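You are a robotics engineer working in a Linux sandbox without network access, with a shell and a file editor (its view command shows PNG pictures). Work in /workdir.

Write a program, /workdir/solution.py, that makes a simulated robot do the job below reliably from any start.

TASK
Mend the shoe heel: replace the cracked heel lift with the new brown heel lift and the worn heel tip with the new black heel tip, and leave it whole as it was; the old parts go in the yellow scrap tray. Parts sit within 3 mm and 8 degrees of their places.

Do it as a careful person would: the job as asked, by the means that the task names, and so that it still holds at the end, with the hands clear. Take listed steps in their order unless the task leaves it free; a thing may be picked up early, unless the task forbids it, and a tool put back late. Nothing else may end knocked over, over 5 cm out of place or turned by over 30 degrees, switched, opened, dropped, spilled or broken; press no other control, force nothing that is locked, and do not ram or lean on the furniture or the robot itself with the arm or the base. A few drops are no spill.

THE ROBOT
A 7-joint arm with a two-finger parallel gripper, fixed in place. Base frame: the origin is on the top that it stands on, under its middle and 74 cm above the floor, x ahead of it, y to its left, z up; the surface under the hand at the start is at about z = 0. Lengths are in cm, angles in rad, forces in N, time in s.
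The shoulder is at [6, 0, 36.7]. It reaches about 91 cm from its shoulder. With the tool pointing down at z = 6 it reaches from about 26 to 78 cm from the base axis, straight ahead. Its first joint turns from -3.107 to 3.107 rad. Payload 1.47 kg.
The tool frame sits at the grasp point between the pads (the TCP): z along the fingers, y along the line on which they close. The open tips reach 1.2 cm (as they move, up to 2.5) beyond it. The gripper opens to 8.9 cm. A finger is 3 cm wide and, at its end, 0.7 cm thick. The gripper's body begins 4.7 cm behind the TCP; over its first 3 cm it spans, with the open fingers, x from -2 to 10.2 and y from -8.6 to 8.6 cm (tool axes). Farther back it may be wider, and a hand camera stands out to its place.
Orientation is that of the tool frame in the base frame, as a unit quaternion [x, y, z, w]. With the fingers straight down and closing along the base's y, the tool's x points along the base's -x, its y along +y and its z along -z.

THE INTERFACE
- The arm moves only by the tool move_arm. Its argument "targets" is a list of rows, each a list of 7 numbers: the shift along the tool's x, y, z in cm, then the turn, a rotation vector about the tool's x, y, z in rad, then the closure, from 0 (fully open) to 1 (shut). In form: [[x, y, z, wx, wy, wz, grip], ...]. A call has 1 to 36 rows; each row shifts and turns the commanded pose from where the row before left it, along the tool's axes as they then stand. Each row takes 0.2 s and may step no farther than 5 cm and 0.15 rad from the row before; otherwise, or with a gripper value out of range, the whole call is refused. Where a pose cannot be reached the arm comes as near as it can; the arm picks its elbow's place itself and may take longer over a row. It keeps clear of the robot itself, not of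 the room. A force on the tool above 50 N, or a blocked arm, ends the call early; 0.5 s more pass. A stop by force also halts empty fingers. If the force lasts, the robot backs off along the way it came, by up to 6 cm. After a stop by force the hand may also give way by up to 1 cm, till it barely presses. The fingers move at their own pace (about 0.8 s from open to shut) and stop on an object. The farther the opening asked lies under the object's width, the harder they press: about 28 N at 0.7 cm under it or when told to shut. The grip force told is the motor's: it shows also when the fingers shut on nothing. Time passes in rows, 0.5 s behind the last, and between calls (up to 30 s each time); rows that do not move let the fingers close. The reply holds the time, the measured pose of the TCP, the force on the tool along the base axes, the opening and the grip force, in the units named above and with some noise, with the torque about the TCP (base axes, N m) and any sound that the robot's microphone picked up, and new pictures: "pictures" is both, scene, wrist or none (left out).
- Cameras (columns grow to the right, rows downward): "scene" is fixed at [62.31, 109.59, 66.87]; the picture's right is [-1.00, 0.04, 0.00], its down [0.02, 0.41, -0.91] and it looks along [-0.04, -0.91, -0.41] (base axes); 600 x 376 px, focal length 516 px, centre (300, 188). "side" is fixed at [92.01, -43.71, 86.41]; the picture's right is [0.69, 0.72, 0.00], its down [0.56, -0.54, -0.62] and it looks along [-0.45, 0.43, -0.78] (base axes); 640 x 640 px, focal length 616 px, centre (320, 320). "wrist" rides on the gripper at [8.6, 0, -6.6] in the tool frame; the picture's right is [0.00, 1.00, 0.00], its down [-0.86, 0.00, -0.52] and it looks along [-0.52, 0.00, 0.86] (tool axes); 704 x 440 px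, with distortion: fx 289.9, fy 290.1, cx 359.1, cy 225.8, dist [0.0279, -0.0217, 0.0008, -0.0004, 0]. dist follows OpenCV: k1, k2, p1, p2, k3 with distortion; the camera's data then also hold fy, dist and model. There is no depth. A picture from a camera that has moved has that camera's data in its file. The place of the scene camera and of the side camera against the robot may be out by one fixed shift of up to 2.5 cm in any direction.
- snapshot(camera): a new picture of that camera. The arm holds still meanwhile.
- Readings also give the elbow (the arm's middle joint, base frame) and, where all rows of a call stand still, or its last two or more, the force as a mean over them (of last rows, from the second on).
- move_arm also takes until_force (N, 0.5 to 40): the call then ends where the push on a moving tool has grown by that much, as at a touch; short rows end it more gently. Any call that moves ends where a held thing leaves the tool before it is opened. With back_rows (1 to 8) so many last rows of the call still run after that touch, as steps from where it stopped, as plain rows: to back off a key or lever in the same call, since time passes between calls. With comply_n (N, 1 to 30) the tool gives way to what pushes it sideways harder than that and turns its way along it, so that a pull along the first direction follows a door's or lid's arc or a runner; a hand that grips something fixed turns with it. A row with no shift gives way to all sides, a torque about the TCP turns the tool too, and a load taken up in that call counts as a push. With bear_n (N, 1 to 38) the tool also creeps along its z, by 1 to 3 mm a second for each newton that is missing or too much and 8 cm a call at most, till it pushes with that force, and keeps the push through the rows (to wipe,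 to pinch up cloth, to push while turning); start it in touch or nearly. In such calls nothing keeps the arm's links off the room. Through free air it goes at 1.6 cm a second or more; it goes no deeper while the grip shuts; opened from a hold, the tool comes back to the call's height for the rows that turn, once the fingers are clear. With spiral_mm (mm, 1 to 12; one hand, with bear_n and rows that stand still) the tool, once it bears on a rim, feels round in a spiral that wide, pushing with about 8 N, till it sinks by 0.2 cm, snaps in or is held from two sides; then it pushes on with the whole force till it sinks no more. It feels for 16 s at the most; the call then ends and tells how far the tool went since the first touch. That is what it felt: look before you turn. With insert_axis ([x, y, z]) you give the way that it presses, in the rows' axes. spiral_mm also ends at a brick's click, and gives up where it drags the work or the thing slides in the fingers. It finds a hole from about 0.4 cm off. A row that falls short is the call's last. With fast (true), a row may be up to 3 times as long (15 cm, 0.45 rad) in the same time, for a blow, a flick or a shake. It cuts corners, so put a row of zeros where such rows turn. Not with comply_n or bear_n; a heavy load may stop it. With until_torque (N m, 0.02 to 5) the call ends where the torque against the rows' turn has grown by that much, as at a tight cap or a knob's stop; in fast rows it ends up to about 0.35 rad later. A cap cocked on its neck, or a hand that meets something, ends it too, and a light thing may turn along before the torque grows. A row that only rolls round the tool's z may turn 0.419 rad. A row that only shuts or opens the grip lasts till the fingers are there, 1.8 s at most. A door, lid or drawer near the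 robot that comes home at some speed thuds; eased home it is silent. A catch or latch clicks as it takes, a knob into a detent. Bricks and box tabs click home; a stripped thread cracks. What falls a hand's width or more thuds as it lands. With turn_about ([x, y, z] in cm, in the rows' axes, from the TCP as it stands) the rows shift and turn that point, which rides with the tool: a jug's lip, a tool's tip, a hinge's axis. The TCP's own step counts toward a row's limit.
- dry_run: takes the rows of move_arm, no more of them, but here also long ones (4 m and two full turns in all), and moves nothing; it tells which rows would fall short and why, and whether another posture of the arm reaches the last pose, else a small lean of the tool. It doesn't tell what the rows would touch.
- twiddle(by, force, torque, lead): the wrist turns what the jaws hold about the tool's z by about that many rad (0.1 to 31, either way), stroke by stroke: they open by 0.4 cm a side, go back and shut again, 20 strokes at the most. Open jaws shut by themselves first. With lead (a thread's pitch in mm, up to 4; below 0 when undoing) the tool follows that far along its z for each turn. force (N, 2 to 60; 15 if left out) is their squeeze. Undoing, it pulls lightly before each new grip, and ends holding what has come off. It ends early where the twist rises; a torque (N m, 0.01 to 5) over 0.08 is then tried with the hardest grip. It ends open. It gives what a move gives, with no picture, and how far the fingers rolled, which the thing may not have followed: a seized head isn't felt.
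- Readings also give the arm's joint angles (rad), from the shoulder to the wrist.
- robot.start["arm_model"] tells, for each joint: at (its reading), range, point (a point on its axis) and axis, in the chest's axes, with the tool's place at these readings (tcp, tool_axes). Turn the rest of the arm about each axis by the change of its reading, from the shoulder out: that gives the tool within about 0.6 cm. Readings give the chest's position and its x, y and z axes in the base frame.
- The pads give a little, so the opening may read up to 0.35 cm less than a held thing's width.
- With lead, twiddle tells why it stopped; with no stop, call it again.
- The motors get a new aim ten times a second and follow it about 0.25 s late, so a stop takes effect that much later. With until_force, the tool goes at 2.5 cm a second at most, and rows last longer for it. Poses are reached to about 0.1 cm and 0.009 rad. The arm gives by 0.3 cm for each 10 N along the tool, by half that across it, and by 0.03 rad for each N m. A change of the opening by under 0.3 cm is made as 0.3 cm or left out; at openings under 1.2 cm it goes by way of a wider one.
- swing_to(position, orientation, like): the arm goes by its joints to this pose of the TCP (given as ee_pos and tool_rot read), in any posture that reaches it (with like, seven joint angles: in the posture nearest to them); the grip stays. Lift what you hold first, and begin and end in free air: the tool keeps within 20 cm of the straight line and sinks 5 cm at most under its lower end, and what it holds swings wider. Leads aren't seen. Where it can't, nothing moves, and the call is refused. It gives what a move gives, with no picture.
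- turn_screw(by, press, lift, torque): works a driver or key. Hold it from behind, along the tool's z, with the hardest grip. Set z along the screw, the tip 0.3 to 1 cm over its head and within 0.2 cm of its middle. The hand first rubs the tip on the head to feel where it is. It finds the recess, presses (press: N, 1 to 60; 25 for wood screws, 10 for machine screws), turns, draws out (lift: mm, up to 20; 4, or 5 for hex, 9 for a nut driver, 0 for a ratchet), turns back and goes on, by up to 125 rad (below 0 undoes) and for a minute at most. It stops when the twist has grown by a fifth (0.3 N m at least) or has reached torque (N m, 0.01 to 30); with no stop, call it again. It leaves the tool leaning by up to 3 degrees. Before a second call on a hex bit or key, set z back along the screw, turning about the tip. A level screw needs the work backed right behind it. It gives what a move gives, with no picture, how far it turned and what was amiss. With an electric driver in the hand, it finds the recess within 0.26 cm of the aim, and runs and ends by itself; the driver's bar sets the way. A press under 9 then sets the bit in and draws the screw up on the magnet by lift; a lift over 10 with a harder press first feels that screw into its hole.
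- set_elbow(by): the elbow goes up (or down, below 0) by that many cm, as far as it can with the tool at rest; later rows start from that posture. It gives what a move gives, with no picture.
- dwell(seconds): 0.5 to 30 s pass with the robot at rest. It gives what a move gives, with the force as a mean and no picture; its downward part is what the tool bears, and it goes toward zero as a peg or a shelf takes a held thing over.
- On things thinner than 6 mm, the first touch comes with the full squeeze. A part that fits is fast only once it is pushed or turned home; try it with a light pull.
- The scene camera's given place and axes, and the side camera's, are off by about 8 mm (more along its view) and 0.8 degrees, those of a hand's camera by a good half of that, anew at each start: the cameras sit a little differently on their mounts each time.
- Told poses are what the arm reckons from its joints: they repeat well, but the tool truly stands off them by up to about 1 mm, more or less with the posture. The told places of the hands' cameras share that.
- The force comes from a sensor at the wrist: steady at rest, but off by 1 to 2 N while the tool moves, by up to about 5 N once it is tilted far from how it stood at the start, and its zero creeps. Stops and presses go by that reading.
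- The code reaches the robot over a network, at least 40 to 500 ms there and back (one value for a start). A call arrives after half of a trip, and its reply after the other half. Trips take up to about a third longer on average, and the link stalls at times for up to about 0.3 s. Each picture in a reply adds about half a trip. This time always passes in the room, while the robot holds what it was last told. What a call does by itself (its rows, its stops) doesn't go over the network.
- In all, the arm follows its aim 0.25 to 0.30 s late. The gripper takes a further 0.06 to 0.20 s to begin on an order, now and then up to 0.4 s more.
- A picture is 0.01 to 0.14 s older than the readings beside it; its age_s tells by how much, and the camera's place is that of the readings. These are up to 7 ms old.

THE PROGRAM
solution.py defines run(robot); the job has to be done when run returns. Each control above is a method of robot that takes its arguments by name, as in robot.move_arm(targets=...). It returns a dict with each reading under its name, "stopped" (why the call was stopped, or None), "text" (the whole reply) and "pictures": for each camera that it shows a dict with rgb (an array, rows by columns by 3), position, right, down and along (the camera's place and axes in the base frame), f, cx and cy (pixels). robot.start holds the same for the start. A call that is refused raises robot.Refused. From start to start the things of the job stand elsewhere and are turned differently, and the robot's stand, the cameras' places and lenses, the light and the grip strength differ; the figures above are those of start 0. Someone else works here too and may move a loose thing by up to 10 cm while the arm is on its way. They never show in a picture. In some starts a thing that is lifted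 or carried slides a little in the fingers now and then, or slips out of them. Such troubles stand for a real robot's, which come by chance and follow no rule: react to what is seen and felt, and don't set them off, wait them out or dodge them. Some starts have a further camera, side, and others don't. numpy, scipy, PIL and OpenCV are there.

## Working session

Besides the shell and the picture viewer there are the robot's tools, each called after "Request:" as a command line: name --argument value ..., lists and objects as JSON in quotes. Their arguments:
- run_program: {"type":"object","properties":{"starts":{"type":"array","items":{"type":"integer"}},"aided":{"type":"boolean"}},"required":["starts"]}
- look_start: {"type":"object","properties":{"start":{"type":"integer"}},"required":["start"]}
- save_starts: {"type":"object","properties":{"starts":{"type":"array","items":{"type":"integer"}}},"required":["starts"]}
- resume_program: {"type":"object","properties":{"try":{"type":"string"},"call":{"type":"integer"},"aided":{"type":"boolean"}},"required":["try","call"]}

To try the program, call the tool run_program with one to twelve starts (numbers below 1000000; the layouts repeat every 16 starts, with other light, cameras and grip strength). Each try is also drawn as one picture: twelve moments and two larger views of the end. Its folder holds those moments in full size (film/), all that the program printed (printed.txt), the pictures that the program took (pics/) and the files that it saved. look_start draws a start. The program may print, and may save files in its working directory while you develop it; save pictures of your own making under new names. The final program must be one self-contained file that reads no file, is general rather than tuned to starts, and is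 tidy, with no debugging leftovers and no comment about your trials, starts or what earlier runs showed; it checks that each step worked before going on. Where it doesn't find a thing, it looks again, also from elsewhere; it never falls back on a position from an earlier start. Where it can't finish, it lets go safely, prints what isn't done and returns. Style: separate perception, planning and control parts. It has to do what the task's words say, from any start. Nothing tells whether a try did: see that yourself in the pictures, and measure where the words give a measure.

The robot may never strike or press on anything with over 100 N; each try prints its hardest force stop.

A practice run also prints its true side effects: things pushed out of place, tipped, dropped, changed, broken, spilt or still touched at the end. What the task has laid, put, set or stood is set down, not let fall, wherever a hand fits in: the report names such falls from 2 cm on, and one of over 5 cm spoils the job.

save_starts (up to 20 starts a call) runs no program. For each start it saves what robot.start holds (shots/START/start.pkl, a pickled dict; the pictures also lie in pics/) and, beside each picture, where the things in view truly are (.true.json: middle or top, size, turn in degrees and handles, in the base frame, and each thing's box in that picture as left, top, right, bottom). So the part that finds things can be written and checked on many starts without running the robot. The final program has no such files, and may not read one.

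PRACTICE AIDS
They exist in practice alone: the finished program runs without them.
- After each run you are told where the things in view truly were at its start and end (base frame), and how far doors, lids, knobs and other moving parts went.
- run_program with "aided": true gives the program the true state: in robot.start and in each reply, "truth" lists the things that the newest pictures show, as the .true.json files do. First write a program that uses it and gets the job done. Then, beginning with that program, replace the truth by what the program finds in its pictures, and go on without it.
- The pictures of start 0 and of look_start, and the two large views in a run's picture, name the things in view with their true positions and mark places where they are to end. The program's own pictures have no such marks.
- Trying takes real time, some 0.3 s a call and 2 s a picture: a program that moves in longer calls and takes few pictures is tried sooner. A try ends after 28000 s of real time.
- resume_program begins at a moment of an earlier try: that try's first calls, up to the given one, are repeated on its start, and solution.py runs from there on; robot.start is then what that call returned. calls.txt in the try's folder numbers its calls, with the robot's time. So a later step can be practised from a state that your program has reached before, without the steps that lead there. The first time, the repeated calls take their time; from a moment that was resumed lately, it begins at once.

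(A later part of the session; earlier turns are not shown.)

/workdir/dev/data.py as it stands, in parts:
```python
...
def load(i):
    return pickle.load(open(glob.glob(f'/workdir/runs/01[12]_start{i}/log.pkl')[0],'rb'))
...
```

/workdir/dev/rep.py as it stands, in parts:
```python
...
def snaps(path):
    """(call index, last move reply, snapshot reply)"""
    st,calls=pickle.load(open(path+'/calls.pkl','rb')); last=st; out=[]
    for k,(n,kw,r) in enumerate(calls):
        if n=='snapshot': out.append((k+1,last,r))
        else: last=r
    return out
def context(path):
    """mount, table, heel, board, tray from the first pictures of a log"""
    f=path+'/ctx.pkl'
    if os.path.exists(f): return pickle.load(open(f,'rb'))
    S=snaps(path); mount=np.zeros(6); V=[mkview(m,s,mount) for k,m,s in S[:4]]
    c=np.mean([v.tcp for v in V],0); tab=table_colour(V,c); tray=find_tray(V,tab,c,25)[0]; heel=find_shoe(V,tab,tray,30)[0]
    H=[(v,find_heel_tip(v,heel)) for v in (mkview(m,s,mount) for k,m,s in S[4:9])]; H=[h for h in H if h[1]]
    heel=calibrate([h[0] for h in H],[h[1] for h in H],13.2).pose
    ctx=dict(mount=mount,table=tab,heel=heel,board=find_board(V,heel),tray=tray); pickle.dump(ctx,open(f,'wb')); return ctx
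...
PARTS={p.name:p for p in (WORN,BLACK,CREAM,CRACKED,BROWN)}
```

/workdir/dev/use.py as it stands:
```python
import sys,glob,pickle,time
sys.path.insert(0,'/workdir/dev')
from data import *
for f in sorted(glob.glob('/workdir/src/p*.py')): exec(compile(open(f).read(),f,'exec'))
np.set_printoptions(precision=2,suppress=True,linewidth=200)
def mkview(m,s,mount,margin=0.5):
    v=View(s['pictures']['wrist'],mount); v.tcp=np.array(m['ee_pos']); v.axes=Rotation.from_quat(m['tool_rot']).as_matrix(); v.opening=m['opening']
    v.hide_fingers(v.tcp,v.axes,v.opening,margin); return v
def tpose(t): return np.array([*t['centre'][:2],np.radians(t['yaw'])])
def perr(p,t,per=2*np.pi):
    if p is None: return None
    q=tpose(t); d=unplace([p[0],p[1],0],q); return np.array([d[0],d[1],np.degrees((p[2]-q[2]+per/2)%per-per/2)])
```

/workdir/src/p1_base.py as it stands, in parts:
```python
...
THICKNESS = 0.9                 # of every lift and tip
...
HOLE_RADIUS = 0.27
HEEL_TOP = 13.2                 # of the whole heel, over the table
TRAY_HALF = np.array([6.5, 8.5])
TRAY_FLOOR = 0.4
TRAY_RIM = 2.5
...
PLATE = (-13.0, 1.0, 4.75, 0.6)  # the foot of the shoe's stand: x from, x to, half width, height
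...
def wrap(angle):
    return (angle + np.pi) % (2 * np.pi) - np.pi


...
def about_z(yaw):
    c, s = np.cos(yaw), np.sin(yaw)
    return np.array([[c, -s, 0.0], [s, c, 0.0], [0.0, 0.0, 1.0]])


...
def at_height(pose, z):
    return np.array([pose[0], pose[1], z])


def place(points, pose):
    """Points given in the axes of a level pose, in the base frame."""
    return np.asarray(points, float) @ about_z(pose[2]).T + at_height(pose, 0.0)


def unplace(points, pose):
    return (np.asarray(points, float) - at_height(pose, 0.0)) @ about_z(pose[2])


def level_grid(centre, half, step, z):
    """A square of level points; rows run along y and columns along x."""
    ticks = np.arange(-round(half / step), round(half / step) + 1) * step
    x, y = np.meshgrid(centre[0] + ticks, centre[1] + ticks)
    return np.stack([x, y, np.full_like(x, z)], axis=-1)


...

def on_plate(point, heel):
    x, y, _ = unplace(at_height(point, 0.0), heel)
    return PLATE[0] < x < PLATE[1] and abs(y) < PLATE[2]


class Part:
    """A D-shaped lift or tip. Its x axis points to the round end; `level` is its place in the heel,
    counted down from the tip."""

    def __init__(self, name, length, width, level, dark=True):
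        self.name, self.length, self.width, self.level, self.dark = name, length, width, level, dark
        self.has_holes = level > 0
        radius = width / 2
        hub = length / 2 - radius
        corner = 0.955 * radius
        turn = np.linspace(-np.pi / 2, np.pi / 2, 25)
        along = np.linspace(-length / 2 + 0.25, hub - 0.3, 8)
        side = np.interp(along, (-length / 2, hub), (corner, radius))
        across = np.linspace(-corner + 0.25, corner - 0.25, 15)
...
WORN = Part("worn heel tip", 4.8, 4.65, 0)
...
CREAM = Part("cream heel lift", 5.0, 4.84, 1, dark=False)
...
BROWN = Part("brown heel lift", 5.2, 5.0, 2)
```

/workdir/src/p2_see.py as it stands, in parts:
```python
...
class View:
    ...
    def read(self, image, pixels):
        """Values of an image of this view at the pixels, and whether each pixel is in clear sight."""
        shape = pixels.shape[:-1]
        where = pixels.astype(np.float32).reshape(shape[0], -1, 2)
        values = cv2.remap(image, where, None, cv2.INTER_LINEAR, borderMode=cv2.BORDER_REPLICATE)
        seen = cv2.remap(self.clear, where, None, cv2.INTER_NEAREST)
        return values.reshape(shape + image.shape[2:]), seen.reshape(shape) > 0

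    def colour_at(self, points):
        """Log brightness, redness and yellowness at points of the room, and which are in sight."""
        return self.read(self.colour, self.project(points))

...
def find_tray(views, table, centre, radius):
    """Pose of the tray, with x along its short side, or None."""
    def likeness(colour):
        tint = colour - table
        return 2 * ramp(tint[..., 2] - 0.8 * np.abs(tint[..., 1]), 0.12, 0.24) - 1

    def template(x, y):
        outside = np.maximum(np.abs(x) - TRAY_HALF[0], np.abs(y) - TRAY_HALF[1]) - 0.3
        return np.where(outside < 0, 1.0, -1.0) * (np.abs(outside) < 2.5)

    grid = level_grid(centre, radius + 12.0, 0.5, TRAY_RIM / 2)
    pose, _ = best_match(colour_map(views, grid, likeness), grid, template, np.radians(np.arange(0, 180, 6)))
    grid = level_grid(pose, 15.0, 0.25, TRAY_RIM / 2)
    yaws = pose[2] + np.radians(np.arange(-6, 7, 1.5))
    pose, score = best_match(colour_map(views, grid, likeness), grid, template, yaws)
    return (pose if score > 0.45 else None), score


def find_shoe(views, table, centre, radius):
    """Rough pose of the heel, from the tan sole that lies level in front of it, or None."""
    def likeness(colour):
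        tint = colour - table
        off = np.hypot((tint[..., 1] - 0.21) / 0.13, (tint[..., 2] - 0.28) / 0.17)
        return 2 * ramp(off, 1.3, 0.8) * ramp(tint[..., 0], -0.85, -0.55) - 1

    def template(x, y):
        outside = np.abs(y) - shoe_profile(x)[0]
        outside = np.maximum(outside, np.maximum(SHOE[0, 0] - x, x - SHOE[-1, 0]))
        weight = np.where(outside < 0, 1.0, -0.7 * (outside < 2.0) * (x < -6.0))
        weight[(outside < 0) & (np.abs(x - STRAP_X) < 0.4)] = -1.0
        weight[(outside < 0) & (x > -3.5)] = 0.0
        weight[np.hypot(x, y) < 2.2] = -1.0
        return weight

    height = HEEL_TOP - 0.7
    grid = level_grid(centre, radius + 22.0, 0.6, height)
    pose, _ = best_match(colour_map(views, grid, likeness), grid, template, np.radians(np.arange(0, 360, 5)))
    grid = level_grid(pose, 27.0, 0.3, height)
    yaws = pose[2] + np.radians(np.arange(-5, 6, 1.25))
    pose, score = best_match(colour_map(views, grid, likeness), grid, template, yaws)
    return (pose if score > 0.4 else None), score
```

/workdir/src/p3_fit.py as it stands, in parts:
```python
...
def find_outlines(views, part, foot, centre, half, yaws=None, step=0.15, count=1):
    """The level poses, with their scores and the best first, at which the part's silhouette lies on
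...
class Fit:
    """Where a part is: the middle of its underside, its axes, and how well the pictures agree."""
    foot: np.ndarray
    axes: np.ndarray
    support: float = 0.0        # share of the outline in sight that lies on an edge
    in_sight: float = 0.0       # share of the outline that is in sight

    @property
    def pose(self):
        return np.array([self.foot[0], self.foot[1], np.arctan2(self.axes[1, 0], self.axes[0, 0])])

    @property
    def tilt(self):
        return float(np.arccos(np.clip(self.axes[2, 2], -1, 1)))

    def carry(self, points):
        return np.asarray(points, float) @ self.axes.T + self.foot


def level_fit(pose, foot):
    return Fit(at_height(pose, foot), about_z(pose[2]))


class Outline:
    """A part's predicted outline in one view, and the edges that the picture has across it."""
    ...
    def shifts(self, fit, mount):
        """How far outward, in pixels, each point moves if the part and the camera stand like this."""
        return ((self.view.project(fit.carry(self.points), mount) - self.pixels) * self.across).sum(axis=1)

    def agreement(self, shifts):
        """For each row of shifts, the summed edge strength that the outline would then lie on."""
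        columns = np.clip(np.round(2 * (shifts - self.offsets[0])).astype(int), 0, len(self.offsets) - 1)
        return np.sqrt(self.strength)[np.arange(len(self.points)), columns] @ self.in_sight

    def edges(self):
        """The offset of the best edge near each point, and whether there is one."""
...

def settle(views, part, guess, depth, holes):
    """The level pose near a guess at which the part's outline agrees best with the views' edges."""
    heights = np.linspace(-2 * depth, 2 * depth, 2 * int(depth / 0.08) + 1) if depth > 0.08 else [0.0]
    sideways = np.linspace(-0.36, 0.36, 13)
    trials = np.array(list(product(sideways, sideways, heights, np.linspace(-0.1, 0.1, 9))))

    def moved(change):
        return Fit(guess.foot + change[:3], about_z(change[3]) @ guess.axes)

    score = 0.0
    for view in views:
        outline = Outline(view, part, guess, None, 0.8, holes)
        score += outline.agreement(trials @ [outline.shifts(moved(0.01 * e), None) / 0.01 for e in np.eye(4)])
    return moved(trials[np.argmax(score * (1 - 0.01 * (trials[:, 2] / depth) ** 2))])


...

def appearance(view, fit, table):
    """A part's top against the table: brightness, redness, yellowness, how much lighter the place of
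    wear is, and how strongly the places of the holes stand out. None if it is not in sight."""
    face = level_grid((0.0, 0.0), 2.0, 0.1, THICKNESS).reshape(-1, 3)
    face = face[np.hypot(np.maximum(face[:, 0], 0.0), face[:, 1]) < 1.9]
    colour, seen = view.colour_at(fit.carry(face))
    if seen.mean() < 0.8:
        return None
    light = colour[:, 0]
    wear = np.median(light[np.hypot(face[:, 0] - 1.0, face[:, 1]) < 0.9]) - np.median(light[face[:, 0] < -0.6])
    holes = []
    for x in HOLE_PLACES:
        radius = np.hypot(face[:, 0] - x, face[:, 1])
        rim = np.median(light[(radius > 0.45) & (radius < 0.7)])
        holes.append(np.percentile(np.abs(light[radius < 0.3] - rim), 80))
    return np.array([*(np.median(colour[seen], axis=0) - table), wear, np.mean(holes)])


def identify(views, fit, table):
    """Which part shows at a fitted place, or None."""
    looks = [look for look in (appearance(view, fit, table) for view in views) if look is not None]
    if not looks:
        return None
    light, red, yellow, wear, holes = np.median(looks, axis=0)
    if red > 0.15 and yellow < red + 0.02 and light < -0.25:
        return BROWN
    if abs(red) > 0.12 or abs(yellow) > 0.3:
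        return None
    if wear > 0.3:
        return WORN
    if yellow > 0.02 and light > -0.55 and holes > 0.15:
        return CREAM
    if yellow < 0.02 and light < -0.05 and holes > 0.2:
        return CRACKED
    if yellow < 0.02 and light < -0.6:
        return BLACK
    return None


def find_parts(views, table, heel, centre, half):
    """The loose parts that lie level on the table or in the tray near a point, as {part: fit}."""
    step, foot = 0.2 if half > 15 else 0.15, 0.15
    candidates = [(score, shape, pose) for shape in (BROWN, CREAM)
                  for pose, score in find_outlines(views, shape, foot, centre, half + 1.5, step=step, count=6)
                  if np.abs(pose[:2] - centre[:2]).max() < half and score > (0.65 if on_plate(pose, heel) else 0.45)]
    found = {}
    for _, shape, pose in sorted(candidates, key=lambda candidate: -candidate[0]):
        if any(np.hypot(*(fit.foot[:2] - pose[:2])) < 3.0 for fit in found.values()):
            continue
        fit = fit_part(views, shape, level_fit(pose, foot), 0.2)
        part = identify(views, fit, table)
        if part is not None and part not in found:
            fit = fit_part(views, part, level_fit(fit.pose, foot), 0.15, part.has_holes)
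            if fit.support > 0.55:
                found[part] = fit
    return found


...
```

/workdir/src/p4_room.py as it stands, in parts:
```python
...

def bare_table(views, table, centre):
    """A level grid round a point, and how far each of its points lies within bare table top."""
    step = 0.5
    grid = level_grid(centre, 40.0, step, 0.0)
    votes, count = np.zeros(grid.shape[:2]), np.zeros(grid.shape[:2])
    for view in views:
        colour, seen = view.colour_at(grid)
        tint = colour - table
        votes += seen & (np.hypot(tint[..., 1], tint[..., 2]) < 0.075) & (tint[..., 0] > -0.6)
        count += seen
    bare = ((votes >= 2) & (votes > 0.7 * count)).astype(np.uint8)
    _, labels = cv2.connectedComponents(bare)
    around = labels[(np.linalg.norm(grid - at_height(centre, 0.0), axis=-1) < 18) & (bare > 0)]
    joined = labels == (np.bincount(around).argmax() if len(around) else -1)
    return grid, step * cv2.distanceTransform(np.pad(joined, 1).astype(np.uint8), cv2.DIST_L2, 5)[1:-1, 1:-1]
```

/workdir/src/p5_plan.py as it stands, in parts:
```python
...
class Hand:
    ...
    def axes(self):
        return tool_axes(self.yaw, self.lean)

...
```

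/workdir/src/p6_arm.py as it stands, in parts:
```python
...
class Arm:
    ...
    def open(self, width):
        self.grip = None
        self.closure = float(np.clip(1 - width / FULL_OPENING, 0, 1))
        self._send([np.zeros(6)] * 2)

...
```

```bash
cd /workdir; cat dev/data.py dev/t5.py dev/t7.py dev/t16.py dev/calls.py| cut -c1-260; cat dev/ex11.py | cut -c1-220; ls runs/016_start47 runs/016_start47/pics | head -40
```

```text
import pickle,glob,json,numpy as np
def load(i):
    return pickle.load(open(glob.glob(f'/workdir/runs/01[12]_start{i}/log.pkl')[0],'rb'))
def truth(i):
    T={}
    for f in glob.glob(f'/workdir/shots/{i%16}/pics/*.true.json'):
        for t in json.load(open(f))['things']: T[t['name']]=t
    for tag,_,r in load(i):
        for t in r.get('truth',[]): T[t['name']]=t
    return T
def grid(ims,cols,sc=1.0):
    import cv2
    ims=[cv2.resize(np.ascontiguousarray(i),None,fx=sc,fy=sc,interpolation=cv2.INTER_AREA if sc<1 else cv2.INTER_CUBIC) for i in ims]
    H=max(i.shape[0] for i in ims);W=max(i.shape[1] for i in ims)
    ims=[cv2.copyMakeBorder(i,0,H-i.shape[0],0,W-i.shape[1],cv2.BORDER_CONSTANT) for i in ims]
    while len(ims)%cols: ims.append(np.zeros_like(ims[0]))
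    return np.vstack([np.hstack(ims[r:r+cols]) for r in range(0,len(ims),cols)])
def show(ims,cols,sc=1.0,name='a'):
    import cv2
    cv2.imwrite(f'/workdir/view/{name}.png',grid(ims,cols,sc)[...,::-1])
from use import *
def draw(v,part,fit,holes=False,half=70,k=3):
    uv=Outline(v,part,fit,None,0.1,holes).pixels; c=np.clip(uv.mean(0).astype(int),half,[704-half,440-half])
    im=v.rgb.copy(); im[v.clear==0]=im[v.clear==0]//2+np.array([0,0,60],np.uint8)
    im=cv2.resize(im[c[1]-half:c[1]+half,c[0]-half:c[0]+half],None,fx=k,fy=k,interpolation=cv2.INTER_CUBIC)
    for q in (uv-c+half+0.5)*k-0.5: cv2.circle(im,(int(round(q[0])),int(round(q[1]))),1,(0,255,0),-1)
    return im
if __name__=='__main__':
  M={}
  for i in range(16):
    L=load(i); T=truth(i); mount=np.zeros(6); W=T['worn heel tip']; tr=np.array(T['yellow scrap tray']['centre'])
    V=[mkview(m,s,mount) for t,m,s in L if t=='survey']; tab=table_colour(V,tr); q,s2=find_shoe(V,tab,tr,28)
    H=[mkview(m,s,mount) for t,m,s in L if t=='heel']
    t0=time.time()
    single=[find_outlines([v],WORN,12.3,q,2.5,q[2]+np.radians(np.arange(-12,13,3)),0.1,2) for v in H]
    print(i,*[(perr(f[0][0],W).round(1).tolist(),round(f[0][1],2),round(f[1][1],2)) for f in single])
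from t5 import *
M=pickle.load(open('mounts.pkl','rb'))
def hide_shoe(v,heel):
    xs=np.r_[SHOE[:,0]]
    for a,b in zip(xs[:-1],xs[1:]):
        pts=[(x,s*(w+0.2),z) for x in (a,b) for w,t,u in [shoe_profile(x)] for s in (1,-1) for z in (t,u)]
        v.hide(place(pts,heel))
    v.hide(place(np.r_[BROWN.outline+9*UP,BROWN.outline+HEEL_TOP*UP],heel))
def looks(v,f,part,tab):
    g=level_grid((0,0),2.0,0.2,THICKNESS).reshape(-1,3); g=g[(np.hypot(np.maximum(g[:,0],0),g[:,1])<1.9)]
    c,s=v.colour_at(f.carry(g)); ring=part.outline*1.6; r,rs=v.colour_at(f.carry(ring))
    if s.mean()<0.8 or rs.sum()<10: return None
    c=c[s]; patch=np.hypot(g[s,0]-1.1,g[s,1])<0.7
    return np.r_[np.median(c,0)-[np.median(r[rs,0]),tab[1],tab[2]],np.median(c[patch,0])-np.percentile(c[:,0],20)]
if __name__=='__main__':
  for i in range(16):
    L=load(i); T=truth(i); mount=M[i]; tr=np.array(T['yellow scrap tray']['centre']); heel=tpose(T['worn heel tip'])
    V=[mkview(m,s,mount,0.15) for t,m,s in L if t=='survey']; tab=table_colour(V,tr)
    for v in V: hide_shoe(v,heel)
    t0=time.time()
    C=find_outlines(V,CREAM,0,(tr[:2]+heel[:2])/2,32,step=0.2,count=5); t1=time.time()-t0
    out=[]
    for p,sc in C:
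        n=min(('brown heel lift','black heel tip'),key=lambda n:np.hypot(*perr(p,T[n])[:2])); part=BROWN if n[1]=='r' else BLACK
        f=fit_part(V,part,level_fit(p,0),[.4,.4,.15,0,0,.2]); e=perr(f.pose,T[n])
        lk=[x for x in (looks(v,f,part,tab) for v in V) if x is not None]
        out.append(f"{n[:5] if np.hypot(*e[:2])<2 else '-'} {sc:.2f} s{f.support:.2f} "+(f"v{f.in_sight:.1f} {e.round(1)} {np.median(lk,0) if lk else ''}" if np.hypot(*e[:2])<2 else ''))
    print(i,round(t1,1),' | '.join(out))
from rep import *
from multiprocessing import Pool
cv2.setNumThreads(1)
def chk(found,T,tag):
    out=[]
    for p,f in found.items():
        t=[t for t in T if t['name']==p.name]
        e=perr(f.pose,t[0]) if t else None
        if e is None or np.hypot(*e[:2])>0.5 or abs(e[2])>6: out.append(f'{tag} FALSE {p.name} {f.foot} sup {f.support:.2f} err {e}')
    return out
def work(path):
    c=context(path); S=snaps(path); out=[]; n=0
    V=[masked(m,s,c) for k,m,s in S[:4]]
    T={t['name']:t for k,m,s in S[:4] for t in s['truth']}
    t0=time.time(); found=find_parts(V,c['table'],c['heel'],(c['tray'][:2]+c['heel'][:2])/2,32.0)
    out.append(f'{path[-11:]} survey {time.time()-t0:.1f}s '+' '.join(f"{p.name[:5]} {perr(f.pose,T[p.name])} {f.support:.2f}" for p,f in found.items()))
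    for k,m,s in S[9:]:
        if m['ee_pos'][2]<18.5 or m['opening']<8: continue
        v=masked(m,s,c); T=[t for t in s['truth'] if t['name'] in PARTS and t['centre'][2]<1.2]
        half=0.6*m['ee_pos'][2]
        found=find_parts([v],c['table'],c['heel'],m['ee_pos'],half); n+=len(found)
        out+=chk(found,T,f'   {k}')
        for t in T:
            p=PARTS[t['name']]
            if p not in found and np.abs(np.array(t['centre'][:2])-m['ee_pos'][:2]).max()<half-1:
                f=level_fit(tpose(t),t['centre'][2]-0.45); vis=v.colour_at(f.carry(p.outline+0.9*UP))[1].mean()
                if vis>0.85: out.append(f"   {k} MISS {p.name} vis {vis:.2f} z {m['ee_pos'][2]:.0f} app {appearance(v,f,c['table'])} sc {[round(find_outlines([v],sh,0.15,f.foot,0.6)[0][1],2) for sh in (BROWN,CREAM)]}")
    out.append(f'   found {n}')
    return out
if __name__=='__main__':
    for o in Pool(2).imap(work,sorted(glob.glob('/workdir/runs/'+sys.argv[1]))): print('\n'.join(o),flush=True)
import pickle,sys,numpy as np
st,calls=pickle.load(open(f'/workdir/runs/{sys.argv[1]}/calls.pkl','rb'))
for k in range(int(sys.argv[2])-1,min(int(sys.argv[3]),len(calls))):
    n,kw,r=calls[k]; R=np.array(kw.get('targets',[[0]*7]))
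    tr=[(t['centre'],t['yaw'],t['tilt']) for t in r.get('truth',[]) if len(sys.argv)>4 and sys.argv[4] in t['name']]
    if n=='snapshot': print(k+1,'snap',tr); continue
    extra=[l[:150] for l in r['text'].splitlines() if not l.split(':')[0] in('time','ee_pos','tool_rot','wrist_force','moment','opening','gripper_force','joint angles','elbow','chest position','chest axes') and 'on the row' not in l]
    print(k+1,len(R),R[:,:6].sum(0).round(2),round(R[-1,6],2),kw.get('until_force',''),r['ee_pos'],'o',r['opening'],r['gripper_force'],'F',r['wrist_force'],'J',r['joint angles'] if 'J' in sys.argv else '',tr,extra,'TOUCH' if 'on the row' in (r['stopped'] or ''

def run(robot):
    arm=Arm(robot); orig=arm._read
    def rd(r):
        orig(r); A=arm.axes; S=SHOULDER; w=arm.tcp-24.7*A[:,2]-S; w/=np.linalg.norm(w); e=np.array(r['elbow'])-S; e-=w*(e@w)
        up=UP-w*w[2]; up/=np.linalg.norm(up); print(' ',r['time'],r['ee_pos'],r['joint angles'],round(np.degrees(np.arctan2(e@np.cross(w,up),e@up))),[l[:100] for l in r['text'].splitlines() if l.startswith(('out','stop',
    arm._read=rd
    def roll(a,step):
        n=int(np.ceil(abs(a)/step)); arm._send([np.r_[0,0,0,0,0,a/n]]*n+[np.zeros(6)])
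    def go(p): h=arm.hand; arm.move(Hand(np.array(p,float),h.yaw))
    print('rolls'); roll(-2.5,0.4); roll(-2.5,0.4); roll(2.5,0.14); roll(-2.5,0.3); roll(2.5,0.3)
    print('shifts'); go((60,0,33)); roll(2,0.4); roll(-2,0.4); go((40,25,33)); go((40,-15,33)); go((65,0,22)); go((36,10,19)); go((60,0,33))
    print('elbow'); arm._read(robot.set_elbow(by=15.0))
    print('mixed'); go((45,0,33)); arm.move(Hand(np.array([45.,0,33]),arm.hand.yaw-2.5)); go((62,0,33))
    print('swing'); h=arm.hand
    try: arm._read(robot.swing_to(position=h.tcp.tolist(),orientation=Rotation.from_matrix(h.axes).as_quat().tolist(),like=[0,0.3,0,2,0,1,float(wrap(-h.yaw))]))
    except robot.Refused as e: print(e)
runs/016_start47:
calls.pkl
calls.txt
ctx.pkl
film
film.png
notes.txt
pics
printed.txt
solution.py

runs/016_start47/pics:
000_scene.json
000_scene.png
000_side.json
000_side.png
000_wrist.json
000_wrist.png
004_wrist.json
004_wrist.png
006_wrist.json
006_wrist.png
009_wrist.json
009_wrist.png
011_wrist.json
011_wrist.png
015_wrist.json
015_wrist.png
018_wrist.json
018_wrist.png
021_wrist.json
021_wrist.png
023_wrist.json
023_wrist.png
026_wrist.json
026_wrist.png
039_wrist.json
039_wrist.png
055_wrist.json
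055_wrist.png
```

View /workdir/runs/016_start47/film.png

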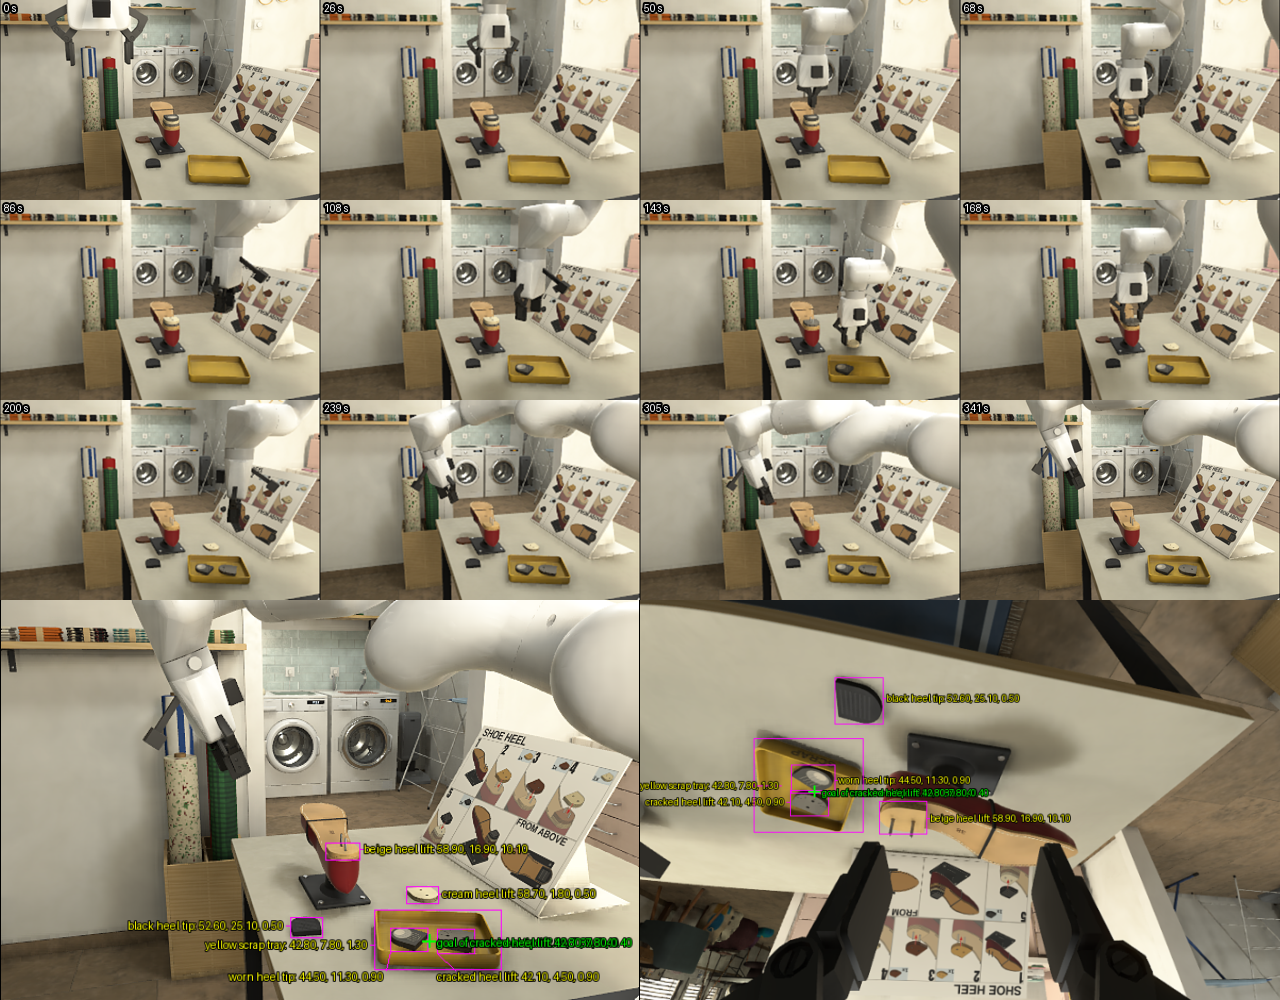

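```bash
cd /workdir; grep -l -i "drag\|stroke" dev/ex*.py; cat dev/ex10.py | cut -c1-240; python - <<'E'
import pickle
st,calls=pickle.load(open('runs/016_start47/calls.pkl','rb'))
for t in st['truth']: print(t)
E
cat dev/elbow.py | cut -c1-240; nproc
```

```text
dev/ex10.py

def run(robot):
    np.set_printoptions(precision=2,suppress=True,linewidth=200)
    arm=Arm(robot); last={}
    orig=arm._read
    def rd(r):
        orig(r)
        for t in r.get('truth',[]):
            if 'centre' in t: last[t['name']]=t
    arm._read=rd; rd(robot.start)
    def tf(n):
        t=last[n]; return level_fit([*t['centre'][:2],np.radians(t['yaw'])],0.0)
    name='black heel tip'; part=BLACK
    if np.hypot(*(tf('brown heel lift').foot-tf('cream heel lift').foot)[:2])>20: name,part='brown heel lift',BROWN
    def see():
        r=robot.snapshot(camera='wrist')
        for t in r['truth']:
            if 'centre' in t: last[t['name']]=t
    f=tf(name); arm.travel(Hand(f.foot+19*UP,bearing(f.foot))); see(); home=tf(name).foot
    log=open('exp.txt','w')
    seed=int(abs(robot.start['pictures']['wrist']['rgb'].astype(int).sum())); rng=np.random.default_rng(seed)
    # drags
    arm.shut()
    for lean,force,ang in ((0,4,0),(-25,4,180),(25,4,90),(-25,8,270)):
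        f=tf(name); yaw=bearing(f.foot)+0.5; h=Hand(f.foot.copy(),yaw,np.radians(lean),0.0)
        h.tcp=f.foot+THICKNESS*UP-h.axes@(-1.5*np.sign(lean),0,finger_reach(0))
        arm.move(h.backed(3)); arm.move(h.backed(0.5),step=0.5); ok=arm.lower(1.2,3.0)
        z=arm.hand.tip_height(0); arm.shift(-force/20*UP); F=arm.force.copy()
        arm.shift(4*heading(yaw+np.radians(ang)),step=0.4); F2=arm.force.copy()
        arm.shift(2*UP); g=tf(name)
        print('drag',lean,force,ang,ok,round(z,2),F,F2,'moved',(g.foot-f.foot)@about_z(yaw+np.radians(ang)),round(np.degrees(wrap(g.pose[2]-f.pose[2]))),file=log)
    for i in range(24):
        f=tf(name)
        if last[name]['tilt']>5 or np.linalg.norm(f.foot-home)>9: print('lost',last[name],file=log); break
        while True:
            turn=int(rng.integers(0,36))*10; lean=int(rng.choice([0,10,-10,20,-20,20,-20,30,-30])); slide=float(rng.choice([0,.5,-.5]))
            yaw=f.pose[2]+np.radians(turn)
            if abs(wrap(yaw-bearing(f.foot)))<1.7: break
        k=[(t,l,s) for t,l,s in product(range(0, 360, 10), (0, 10, -10, 20, -20, 30, -30), (0.0, 0.5, -0.5))].index((turn,lean,slide))
        hand=list(other_grasps(part,f))[k][0]; err=rng.normal(0,0.1,3)*(1,1,0); hand.tcp=hand.tcp+err
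        arm.open(hand.opening); arm.move(hand.backed(3)); arm.move(hand.backed(0.3),step=0.6); arm.lower(1.2,3.0)
        touched=arm.hand.tip_height(arm.opening)
        arm.shift((touched + TIP_GAP - arm.hand.tip_height(hand.opening - 1.1)) * UP); z0=arm.tcp[2]
        arm.shut(); o=arm.opening; dz=arm.tcp[2]-z0; h0=arm.hand
        res='shut'
        if o>3:
            arm.move(h0.backed(2.0),step=0.5); arm.shift(0*UP); t=last[name]; res='OK' if t['centre'][2]>1.8 else 'lift'; tilt=t['tilt']
            arm.move(h0.backed(0.3),step=0.5,guard=4.0); 
        else: tilt=0
        arm.open(hand.opening); arm.move(arm.hand.backed(3)); g=tf(name)
        print('pinch',part.name[:5],turn,lean,slide,res,f'w {hand.opening-1:.2f} o {o} dz {dz:.2f} touched {touched:.2f} tilt {tilt} moved {np.linalg.norm(g.foot-f.foot):.2f} turned {np.degrees(wrap(g.pose[2]-f.pose[2])):.0f}',file=log)
    arm.rise(); log.close()
{'name': 'beige heel lift', 'centre': [58.9, 17.0, 10.1], 'size': [5.4, 5.2, 0.9], 'yaw': 180.0, 'tilt': 0, 'foot_top_z': [9.6, 10.5]}
{'name': 'brown heel lift', 'centre': [71.8, 24.7, 0.5], 'size': [5.2, 5.0, 0.9], 'yaw': 91.0, 'tilt': 0, 'foot_top_z': [0.0, 0.9]}
{'name': 'cream heel lift', 'centre': [58.9, 17.0, 11.9], 'size': [5.0, 4.8, 0.9], 'yaw': 180.0, 'tilt': 0, 'foot_top_z': [11.4, 12.3]}
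{'name': 'black heel tip', 'centre': [52.6, 25.1, 0.5], 'size': [4.8, 4.7, 0.9], 'yaw': -6.0, 'tilt': 0, 'foot_top_z': [0.0, 0.9]}
{'name': 'cracked heel lift', 'centre': [58.9, 17.0, 11.0], 'size': [5.2, 5.0, 0.9], 'yaw': 180.0, 'tilt': 0, 'foot_top_z': [10.5, 11.4]}
{'name': 'worn heel tip', 'centre': [58.9, 17.0, 12.8], 'size': [4.8, 4.7, 0.9], 'yaw': 180.0, 'tilt': 0, 'foot_top_z': [12.3, 13.2]}
{'name': 'heel scrap', 'top': [42.8, 7.8, 0.4], 'size': [12.4, 16.4], 'yaw': 161.0}
import pickle,sys,numpy as np
from scipy.spatial.transform import Rotation
np.set_printoptions(precision=2,suppress=True,linewidth=200)
def swivel(r):
    A=Rotation.from_quat(r['tool_rot']).as_matrix(); S=np.array([6,0,36.7]); w=np.array(r['ee_pos'])-24.7*A[:,2]-S; w/=np.linalg.norm(w); e=np.array(r['elbow'])-S; e-=w*(e@w)
    up=np.array([0,0,1.])-w*w[2]; up/=np.linalg.norm(up); return np.degrees(np.arctan2(e@np.cross(w,up),e@up))
if __name__=='__main__':
  for run in sys.argv[1:]:
    st,calls=pickle.load(open(f'/workdir/runs/{run}/calls.pkl','rb')); p=None
    for k,(n,kw,r) in enumerate(calls):
        if 'elbow' not in r: continue
        J=np.array(r['joint angles'])
        if p is None or abs(J[2]-p)>0.45: print(run[-2:],k+1,r['ee_pos'],J,r['elbow'],round(swivel(r))); p=J[2]
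2
```

```bash
cd /workdir; cp -r src dev/src016
python - <<'E'
import re
def sub(path, old, new, n=1):
    s=open(path).read(); assert s.count(old)>=1, (path, old[:60]); s=s.replace(old,new) if n==0 else s.replace(old,new,n); open(path,'w').write(s)
p='src/p1_base.py'
sub(p,'''def on_plate(point, heel):
    x, y, _ = unplace(at_height(point, 0.0), heel)
    return PLATE[0] < x < PLATE[1] and abs(y) < PLATE[2]
''','''def on_plate(point, heel):
    x, y, _ = unplace(at_height(point, 0.0), heel)
    return PLATE[0] < x < PLATE[1] and abs(y) < PLATE[2]


def in_tray(point, tray):
    return bool(np.all(np.abs(unplace(at_height(point, 0.0), tray)[:2]) < TRAY_HALF - 1.2))


def floor_under(point, heel, tray):
    """Height of the surface that a loose part at this point lies on."""
    return TRAY_FLOOR if in_tray(point, tray) else PLATE[3] if on_plate(point, heel) else 0.0


def apart(a, b):
    """Level distance between two points."""
    return float(np.hypot(a[0] - b[0], a[1] - b[1]))
''')
sub(p,'''HEEL_TOP = 13.2                 # of the whole heel, over the table
''','''HEEL_TOP = 13.2                 # of the whole heel, over the table
PIN_COVER = 0.4                 # the pins end this far under the top of the whole heel
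''')
p='src/p2_see.py'
sub(p,'return (pose if score > 0.45 else None), score','return pose if score > 0.45 else None')
sub(p,'return (pose if score > 0.4 else None), score','return pose if score > 0.4 else None')

p='src/p3_fit.py'
sub(p,'''    @property
    def tilt(self):
        return float(np.arccos(np.clip(self.axes[2, 2], -1, 1)))

    def carry(self, points):
        return np.asarray(points, float) @ self.axes.T + self.foot
''','''    def carry(self, points):
        return np.asarray(points, float) @ self.axes.T + self.foot

    def moved(self, change):
        """Shifted along its own axes, then turned about them."""
        return Fit(self.carry(change[:3]), self.axes @ Rotation.from_rotvec(change[3:]).as_matrix())
''')
s=open(p).read()
a=s.index('def settle('); b=s.index('def appearance(')
s=s[:a]+'''def play(along=1.0, across=1.0, height=0.0, pitch=0.0, turn=0.2):
    """How far a part may stand from a guess: along its own axes, then about them."""
    return np.array([along, across, height, 0.0, pitch, turn])


def settle(views, part, guess, leeway, holes):
    """The pose near a guess at which the part's outline agrees best with the views' edges."""
    steps = np.array([0.06, 0.06, 0.12, 1.0, 1.0, 0.025])
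    counts = np.minimum(leeway / steps * (1, 1, 2, 0, 0, 1), (6, 6, 4, 0, 0, 4)).astype(int)
    trials = steps * list(product(*(range(-count, count + 1) for count in counts)))
    score = 0.0
    for view in views:
        outline = Outline(view, part, guess, None, 0.8, holes)
        score += outline.agreement(trials @ [outline.shifts(guess.moved(0.01 * e), None) / 0.01 for e in np.eye(6)])
    return guess.moved(trials[np.argmax(score * (1 - 0.4 * trials[:, 2] ** 2))])


def fit_part(views, part, guess, leeway, holes=False, mount_error=np.zeros(6), sightings=None):
    """Fits the part's outline to the edges in the views. `leeway` and `mount_error` tell how far off
    the guess and the hand camera's told place may be; the latter is then corrected too. `sightings`
    are fits to the single views, to begin from where these disagree."""
    spread = np.r_[leeway, mount_error]
    free = spread > 0
    mount = views[0].mount

    def unpack(values):
        change = np.zeros(12)
        change[free] = values * spread[free]
        return guess.moved(change[:6]), mount + change[6:]

    def misses(values):
        fit, trial = unpack(values)
        return np.concatenate([outline.shifts(fit, trial) for outline in outlines]) - offsets

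    values = np.zeros(free.sum())
    starts, trial = sightings or [settle(views, part, guess, leeway, holes)] * len(views), mount
    for softness in ((1000.0, 2.0, 1.0), (1.0, 0.7), (0.7, 0.5)):
        outlines = [Outline(view, part, start, trial, 0.1, holes) for view, start in zip(views, starts)]
        offsets, found = map(np.concatenate, zip(*(outline.edges() for outline in outlines)))
        for soft in softness:
            weights = found / np.sqrt(1 + (misses(values) / soft) ** 2)
            values = least_squares(lambda v: np.r_[weights * misses(v), v], values, method="lm").x
        fit, trial = unpack(values)
        starts = [fit] * len(views)
    in_sight = np.concatenate([outline.in_sight for outline in outlines])
    fit.support = float((found & (np.abs(misses(values)) < 1.0)).sum() / max(in_sight.sum(), 1))
    fit.in_sight = float(in_sight.mean())
    mount[:] = trial
    return fit


def convincing(part, fit):
    """The holes confirm a lift even where a shadow blurs much of its outline."""
    return fit.in_sight > 0.3 and fit.support > (0.4 if part.has_holes else 0.6)


'''+s[b:]
a=s.index('def find_parts(')
s=s[:a]+'''def find_parts(views, table, heel, tray, centre, half):
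    """The loose parts that lie level on the table or in the tray near a point, as {part: fit}."""
    step = 0.2 if half > 15 else 0.15
    candidates = [(score, shape, pose) for shape in (BROWN, CREAM)
                  for pose, score in find_outlines(views, shape, 0.15, centre, half + 1.5, step=step, count=6)
                  if np.abs(pose[:2] - centre[:2]).max() < half and score > (0.65 if on_plate(pose, heel) else 0.45)]
    found = {}
    for _, shape, pose in sorted(candidates, key=lambda candidate: -candidate[0]):
        if any(apart(fit.foot, pose) < 3.0 for fit in found.values()):
            continue
        floor = floor_under(pose, heel, tray)
        fit = fit_part(views, shape, level_fit(pose, floor), play(height=0.2))
        part = identify(views, fit, table)
        if part is not None and part not in found:
            fit = fit_part(views, part, level_fit(fit.pose, floor), play(), part.has_holes)
            if convincing(part, fit):
                found[part] = fit
    return found


def find_heel_tip(view, rough):
    """The worn tip in one view from a camera whose place is not yet corrected, or None."""
    yaws = rough[2] + np.radians(np.arange(-15, 16, 3))
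    trials = [(find_outlines([view], WORN, foot, rough, 3.0, yaws, step=0.1)[0], foot)
              for foot in HEEL_TOP - THICKNESS + np.linspace(-1.2, 1.2, 7)]
    (pose, score), foot = max(trials, key=lambda trial: trial[0][1])
    fit = fit_part([view], WORN, level_fit(pose, foot), play(height=0.25))
    return fit if score > 0.55 and fit.support > 0.65 else None


def calibrate(views, sightings, top):
    """Corrects the hand camera's place from views of the worn tip, and gives the tip's fit."""
    views[0].mount[:] = 0.0
    return fit_part(views, WORN, level_fit(sightings[0].pose, top - THICKNESS), play(height=0.03),
                    mount_error=(0.3, 0.3, 0.4, 0.006, 0.006, 0.006), sightings=sightings)


def find_near(view, part, expected, holes):
    """The part in one view, at the height where it is expected and within a centimetre of that place."""
    yaws = expected.pose[2] + np.radians(np.arange(-18, 19, 3))
    pose, _ = find_outlines([view], part, expected.foot[2], expected.foot, 1.0, yaws, step=0.08)[0]
    fits = [fit_part([view], part, guess, play(), holes) for guess in (expected, level_fit(pose, expected.foot[2]))]
    return max(fits, key=lambda fit: fit.support)


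def find_held(view, part, expected):
    """A squarely held part. The pads centre it, so it can only have slid or tipped between them."""
    leeway = play(across=0.12, height=0.12, pitch=0.03, turn=0.02)
    fits = [fit_part([view], part, expected.moved([ahead, 0, 0, 0, 0, 0]), leeway, part.has_holes)
            for ahead in (0.0, -0.6, 0.6)]
    fits = [fit for fit in fits if abs((fit.foot - expected.foot) @ expected.axes[:, 1]) < 0.25]
    best = max(fits, key=lambda fit: fit.support, default=None)
    if best is None or best.support < 0.5:
        return expected
    slide = (best.foot - expected.foot) @ expected.axes * (1, 0, 1)
    return Fit(expected.carry(slide), expected.axes, best.support, best.in_sight)

'''
open(p,'w').write(s)
sub(p,'if wear > 0.3:','if wear > 0.27:')

p='src/p4_room.py'
s=open(p).read(); a=s.index('def bare_table(')
s=s[:a]+'''class TableTop:
    """Where the table top is round a point, and which spots of it are bare."""

    def __init__(self, views, colour, centre):
        step = 0.5
        grid = level_grid(centre, 40.0, step, 0.0)
        votes, count = np.zeros(grid.shape[:2]), np.zeros(grid.shape[:2])
        for view in views:
            shown, seen = view.colour_at(grid)
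            tint = shown - colour
            votes += seen & (np.hypot(tint[..., 1], tint[..., 2]) < 0.075) & (tint[..., 0] > -0.6)
            count += seen
        alike = ((votes >= 2) & (votes > 0.7 * count)).astype(np.uint8)
        _, labels = cv2.connectedComponents(alike)
        around = labels[(np.linalg.norm(grid - at_height(centre, 0.0), axis=-1) < 18) & (alike > 0)]
        bare = labels == (np.bincount(around).argmax() if len(around) else -1)
        depth = cv2.distanceTransform(np.pad(bare, 1).astype(np.uint8), cv2.DIST_L2, 5)[1:-1, 1:-1]
        self.spots = grid[::4, ::4].reshape(-1, 3)
        self.bare_radius = step * depth[::4, ::4].ravel()
        self.outline = cv2.convexHull(np.r_[grid[bare][:, :2], [centre[:2]]].astype(np.float32))

    def inside(self, point):
        """How far a point lies within the table's edges."""
        return cv2.pointPolygonTest(self.outline, (float(point[0]), float(point[1])), True)
'''
open(p,'w').write(s)
E
sed -i 's/find_tray(V,tab,c,25)\[0\]/find_tray(V,tab,c,25)/; s/find_shoe(V,tab,tray,30)\[0\]/find_shoe(V,tab,tray,30)/' dev/rep.py
sed -i "s/c\['table'\],c\['heel'\],/c['table'],c['heel'],c['tray'],/" dev/t16.py
cat > dev/t22.py <<'E'
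from rep import *
import re
# held parts: find_held against truth
for path in sorted(glob.glob('/workdir/runs/'+sys.argv[1])):
    c=context(path); S={k:(m,s) for k,m,s in snaps(path)}
    L=open(path+'/notes.txt').read().split('\n'); out=[]
    for i,l in enumerate(L):
        if re.search(r'\] +seat  ',l):
            n=[x for x in L[i:] if 'find_near' in x][0]; k=int(n[1:].split()[0]); m,s=S[k]
            name=re.search(r'\) (\w+) exp',n).group(1); p=[q for q in PARTS.values() if q.name.startswith(name)][0]
            e=re.search(r'exp Fit\(\[([^]]*)\] (\S+)',n); exp=Fit(np.array(e.group(1).split(),float),about_z(np.radians(float(e.group(2)))))
            t=[t for t in s['truth'] if t['name']==p.name][0]; v=mkview(m,s,c['mount'],0.15); f=find_held(v,p,exp)
            h=[t for t in s['truth'] if t['name']=='beige heel lift']; b=np.r_[c['heel'][:2]-h[0]['centre'][:2],0] if h else np.zeros(3)
            out.append(f"{name[:5]} e{perr(exp.pose-b,t)[0]:+.2f} f{perr(f.pose-b,t)[0]:+.2f},{perr(f.pose-b,t)[1]:+.2f},{f.foot[2]+.45-t['centre'][2]:+.2f} s{f.support:.2f}")
    print(path[-2:],' | '.join(out))
E
cd dev; python t22.py '01[56]*'
```

```text
32 brown e-0.09 f+0.01,+0.15,-0.06 s1.00 | cream e-0.12 f-0.08,+0.05,-0.01 s1.00 | black e-0.00 f+0.11,+0.14,-0.09 s0.87
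33 brown e-0.03 f+0.07,+0.07,-0.08 s0.98 | cream e-0.00 f-0.01,+0.04,-0.14 s0.98 | black e+0.02 f+0.09,-0.10,-0.13 s0.87
34 brown e+0.09 f+0.08,+0.05,-0.11 s0.96 | cream e-0.02 f-0.03,-0.06,-0.00 s0.83 | black e+0.14 f+0.08,-0.07,-0.12 s0.87
35 brown e+0.10 f+0.15,-0.05,-0.01 s0.98 | cream e+0.01 f+0.04,+0.05,-0.02 s0.66
36 brown e-0.01 f+0.04,-0.03,-0.07 s0.98 | cream e-0.09 f-0.08,-0.05,+0.00 s0.85 | black e+0.00 f-0.01,-0.10,-0.04 s0.87
37 brown e-0.07 f+0.01,+0.10,-0.04 s0.92 | cream e-0.31 f-0.08,-0.05,-0.05 s0.74 | black e+0.04 f+0.04,-0.07,-0.14 s0.87
38 brown e-0.05 f+0.02,-0.01,-0.03 s1.00 | cream e-0.04 f+0.14,+0.04,-0.12 s1.00 | black e+0.24 f+0.11,+0.03,-0.13 s0.87
39 brown e-0.27 f+0.03,-0.11,-0.02 s1.00 | cream e-0.11 f+0.12,-0.05,-0.04 s0.85
40 brown e-0.05 f-0.03,-0.15,-0.05 s1.00 | cream e-0.04 f-0.09,-0.02,+0.07 s0.77
41 brown e+0.02 f+0.08,-0.10,-0.06 s0.96 | cream e-0.09 f+0.00,-0.12,-0.00 s0.85 | black e-0.12 f+0.05,-0.09,-0.05 s0.84
42 brown e+0.11 f+0.12,+0.01,-0.00 s0.90 | cream e+0.05 f-0.05,-0.04,+0.05 s0.77 | black e+0.12 f+0.10,-0.02,-0.07 s0.84
43 brown e+0.08 f+0.10,+0.03,-0.12 s0.98 | cream e-0.02 f+0.01,-0.04,-0.05 s0.93 | black e+0.05 f+0.06,+0.07,-0.14 s0.84
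44 brown e+0.15 f+0.11,+0.00,-0.06 s0.92 | cream e+0.06 f-0.01,+0.12,-0.02 s0.98 | black e+0.11 f+0.18,+0.15,-0.16 s0.90
45 brown e-0.04 f-0.05,+0.09,+0.01 s0.98 | cream e-0.17 f-0.05,-0.02,-0.07 s0.75 | black e+0.04 f+0.03,+0.10,-0.09 s0.86
46 brown e-0.06 f+0.03,-0.21,-0.12 s1.00 | cream e-0.15 f+0.00,-0.03,-0.12 s0.87 | black e-0.10 f+0.13,-0.03,-0.16 s0.90
47 
48 brown e+0.04 f+0.02,-0.13,-0.08 s1.00 | cream e+0.02 f+0.06,-0.10,-0.07 s0.98 | black e+0.07 f+0.07,-0.02,-0.15 s0.87
49 brown e+0.05 f+0.01,-0.16,-0.02 s0.98 | cream e+0.01 f-0.02,-0.01,+0.08 s0.89 | black e-0.07 f+0.06,+0.01,-0.05 s0.83
50 brown e-0.40 f-0.04,+0.02,+0.01 s0.88 | cream e+0.04 f-0.05,+0.09,+0.03 s0.88 | black e-0.02 f+0.06,-0.09,-0.10 s0.87
51 brown e+0.01 f+0.02,+0.04,-0.07 s0.98 | cream e-0.08 f-0.05,+0.11,+0.00 s0.98 | black e+0.11 f+0.09,+0.11,-0.04 s0.93
52 brown e-0.50 f-0.04,+0.01,+0.02 s0.92 | cream e-0.02 f-0.01,-0.02,-0.03 s0.83 | black e-0.14 f-0.04,+0.06,-0.08 s0.83
53 brown e+0.05 f+0.07,+0.04,-0.02 s0.96 | cream e-0.08 f-0.03,-0.06,-0.02 s0.61 | black e+0.04 f+0.03,-0.01,-0.11 s0.90
55 brown e+0.02 f+0.03,+0.06,-0.02 s0.96 | cream e-0.43 f-0.07,+0.10,-0.01 s0.77 | black e+0.00 f-0.06,+0.06,-0.07 s0.86
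56 brown e+0.09 f-0.01,-0.05,+0.01 s0.98 | cream e-0.09 f+0.03,-0.11,-0.03 s0.88 | black e-0.03 f+0.06,-0.10,-0.12 s0.90
```

```bash
cd /workdir/dev; cat > t23.py <<'E'
from rep import *
import re,collections
D=collections.defaultdict(list)
for path in sorted(glob.glob('/workdir/runs/01[56]*')):
    c=context(path); S={k:(m,s) for k,m,s in snaps(path)}
    for l in open(path+'/notes.txt'):
        if 'view_heel ->' in l:
            m,s=S[int(l[1:].split()[0])]; v=mkview(m,s,c['mount'],0.15)
            T=[t for t in s['truth'] if 'centre' in t and np.hypot(*(t['centre'][:2]-c['heel'][:2]))<1 and t['name'] in PARTS]; t=max(T,key=lambda t:t['centre'][2]); p=PARTS[t['name']]
            for q in PARTS.values():
                if q is p or q.level==p.level-1:
                    f=find_near(v,q,level_fit(c['heel'],13.2-0.9*(q.level+1)),False)
                    D[p.name[:5],q.name[:5]].append((f.support,apart(f.foot,c['heel']),abs(wrap(f.pose[2]-c['heel'][2])),identify([v],f,c['table']) is q))
for n,R in D.items():
    R=np.array(R,float); print(n,len(R),np.percentile(R,[0,50,100],axis=0).T.tolist().__repr__()[:0],*np.percentile(R,[0,50,100],axis=0).T,'pass',np.mean((R[:,0]>0.55)&(R[:,1]<0.3)))
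E
python t23.py & python t16.py '016*' | cut -c1-200; wait
```

```text
('worn ', 'worn ') 24  [0.8 1.  1. ] [0.   0.02 0.04] [0.   0.   0.01] [0. 1. 1.] pass 1.0
('cream', 'worn ') 44  [0.36 0.49 0.62] [0.11 0.91 1.  ] [0.   0.   0.04] [0. 0. 0.] pass 0.0
('cream', 'black') 44  [0.36 0.49 0.62] [0.11 0.91 1.  ] [0.   0.   0.04] [0. 0. 0.] pass 0.0
('cream', 'cream') 44  [0.84 0.96 1.  ] [0.   0.04 0.12] [0.   0.   0.02] [1. 1. 1.] pass 1.0
('crack', 'cream') 24  [0.52 0.62 0.73] [0.46 0.72 0.86] [0.   0.01 0.1 ] [0. 0. 0.] pass 0.0
('crack', 'crack') 24  [0.88 0.95 0.98] [0.02 0.06 0.13] [0.   0.   0.02] [1. 1. 1.] pass 1.0
('brown', 'cream') 23  [0.45 0.61 0.71] [0.42 0.83 0.93] [0.   0.   0.03] [0. 0. 0.] pass 0.0
('brown', 'brown') 23  [0.71 0.93 0.98] [0.02 0.07 0.11] [0.   0.   0.02] [1. 1. 1.] pass 1.0
('black', 'black') 38  [0.88 1.   1.  ] [0.   0.03 0.13] [0.   0.01 0.03] [1. 1. 1.] pass 1.0multiprocessing.pool.RemoteTraceback: 
"""
Traceback (most recent call last):
  File "/workdir/dev/t16.py", line 13, in work
    V=[masked(m,s,c) for k,m,s in S[:4]]
       ~~~~~~^^^^^^^
  File "/workdir/dev/rep.py", line 30, in masked
    v=mkview(m,s,c['mount'],0.15); hide_shoe(v,c['heel']); a=c['board'][(c['board']-v.origin)@v.camera()[1][:,2]>3]
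                                   ^^^^^^^^^
NameError: name 'hide_shoe' is not defined. Did you mean: 'find_shoe'?
"""

The above exception was the direct cause of the following exception:

Traceback (most recent call last):
  File "/workdir/dev/t16.py", line 31, in <module>
    for o in Pool(2).imap(work,sorted(glob.glob('/workdir/runs/'+sys.argv[1]))): print('\n'.join(o),flush=True)
             ~~~~~~~~~~~~^^^^^^^^^^^^^^^^^^^^^^^^^^^^^^^^^^^^^^^^^^^^^^^^^^^^^^
NameError: name 'hide_shoe' is not defined
```

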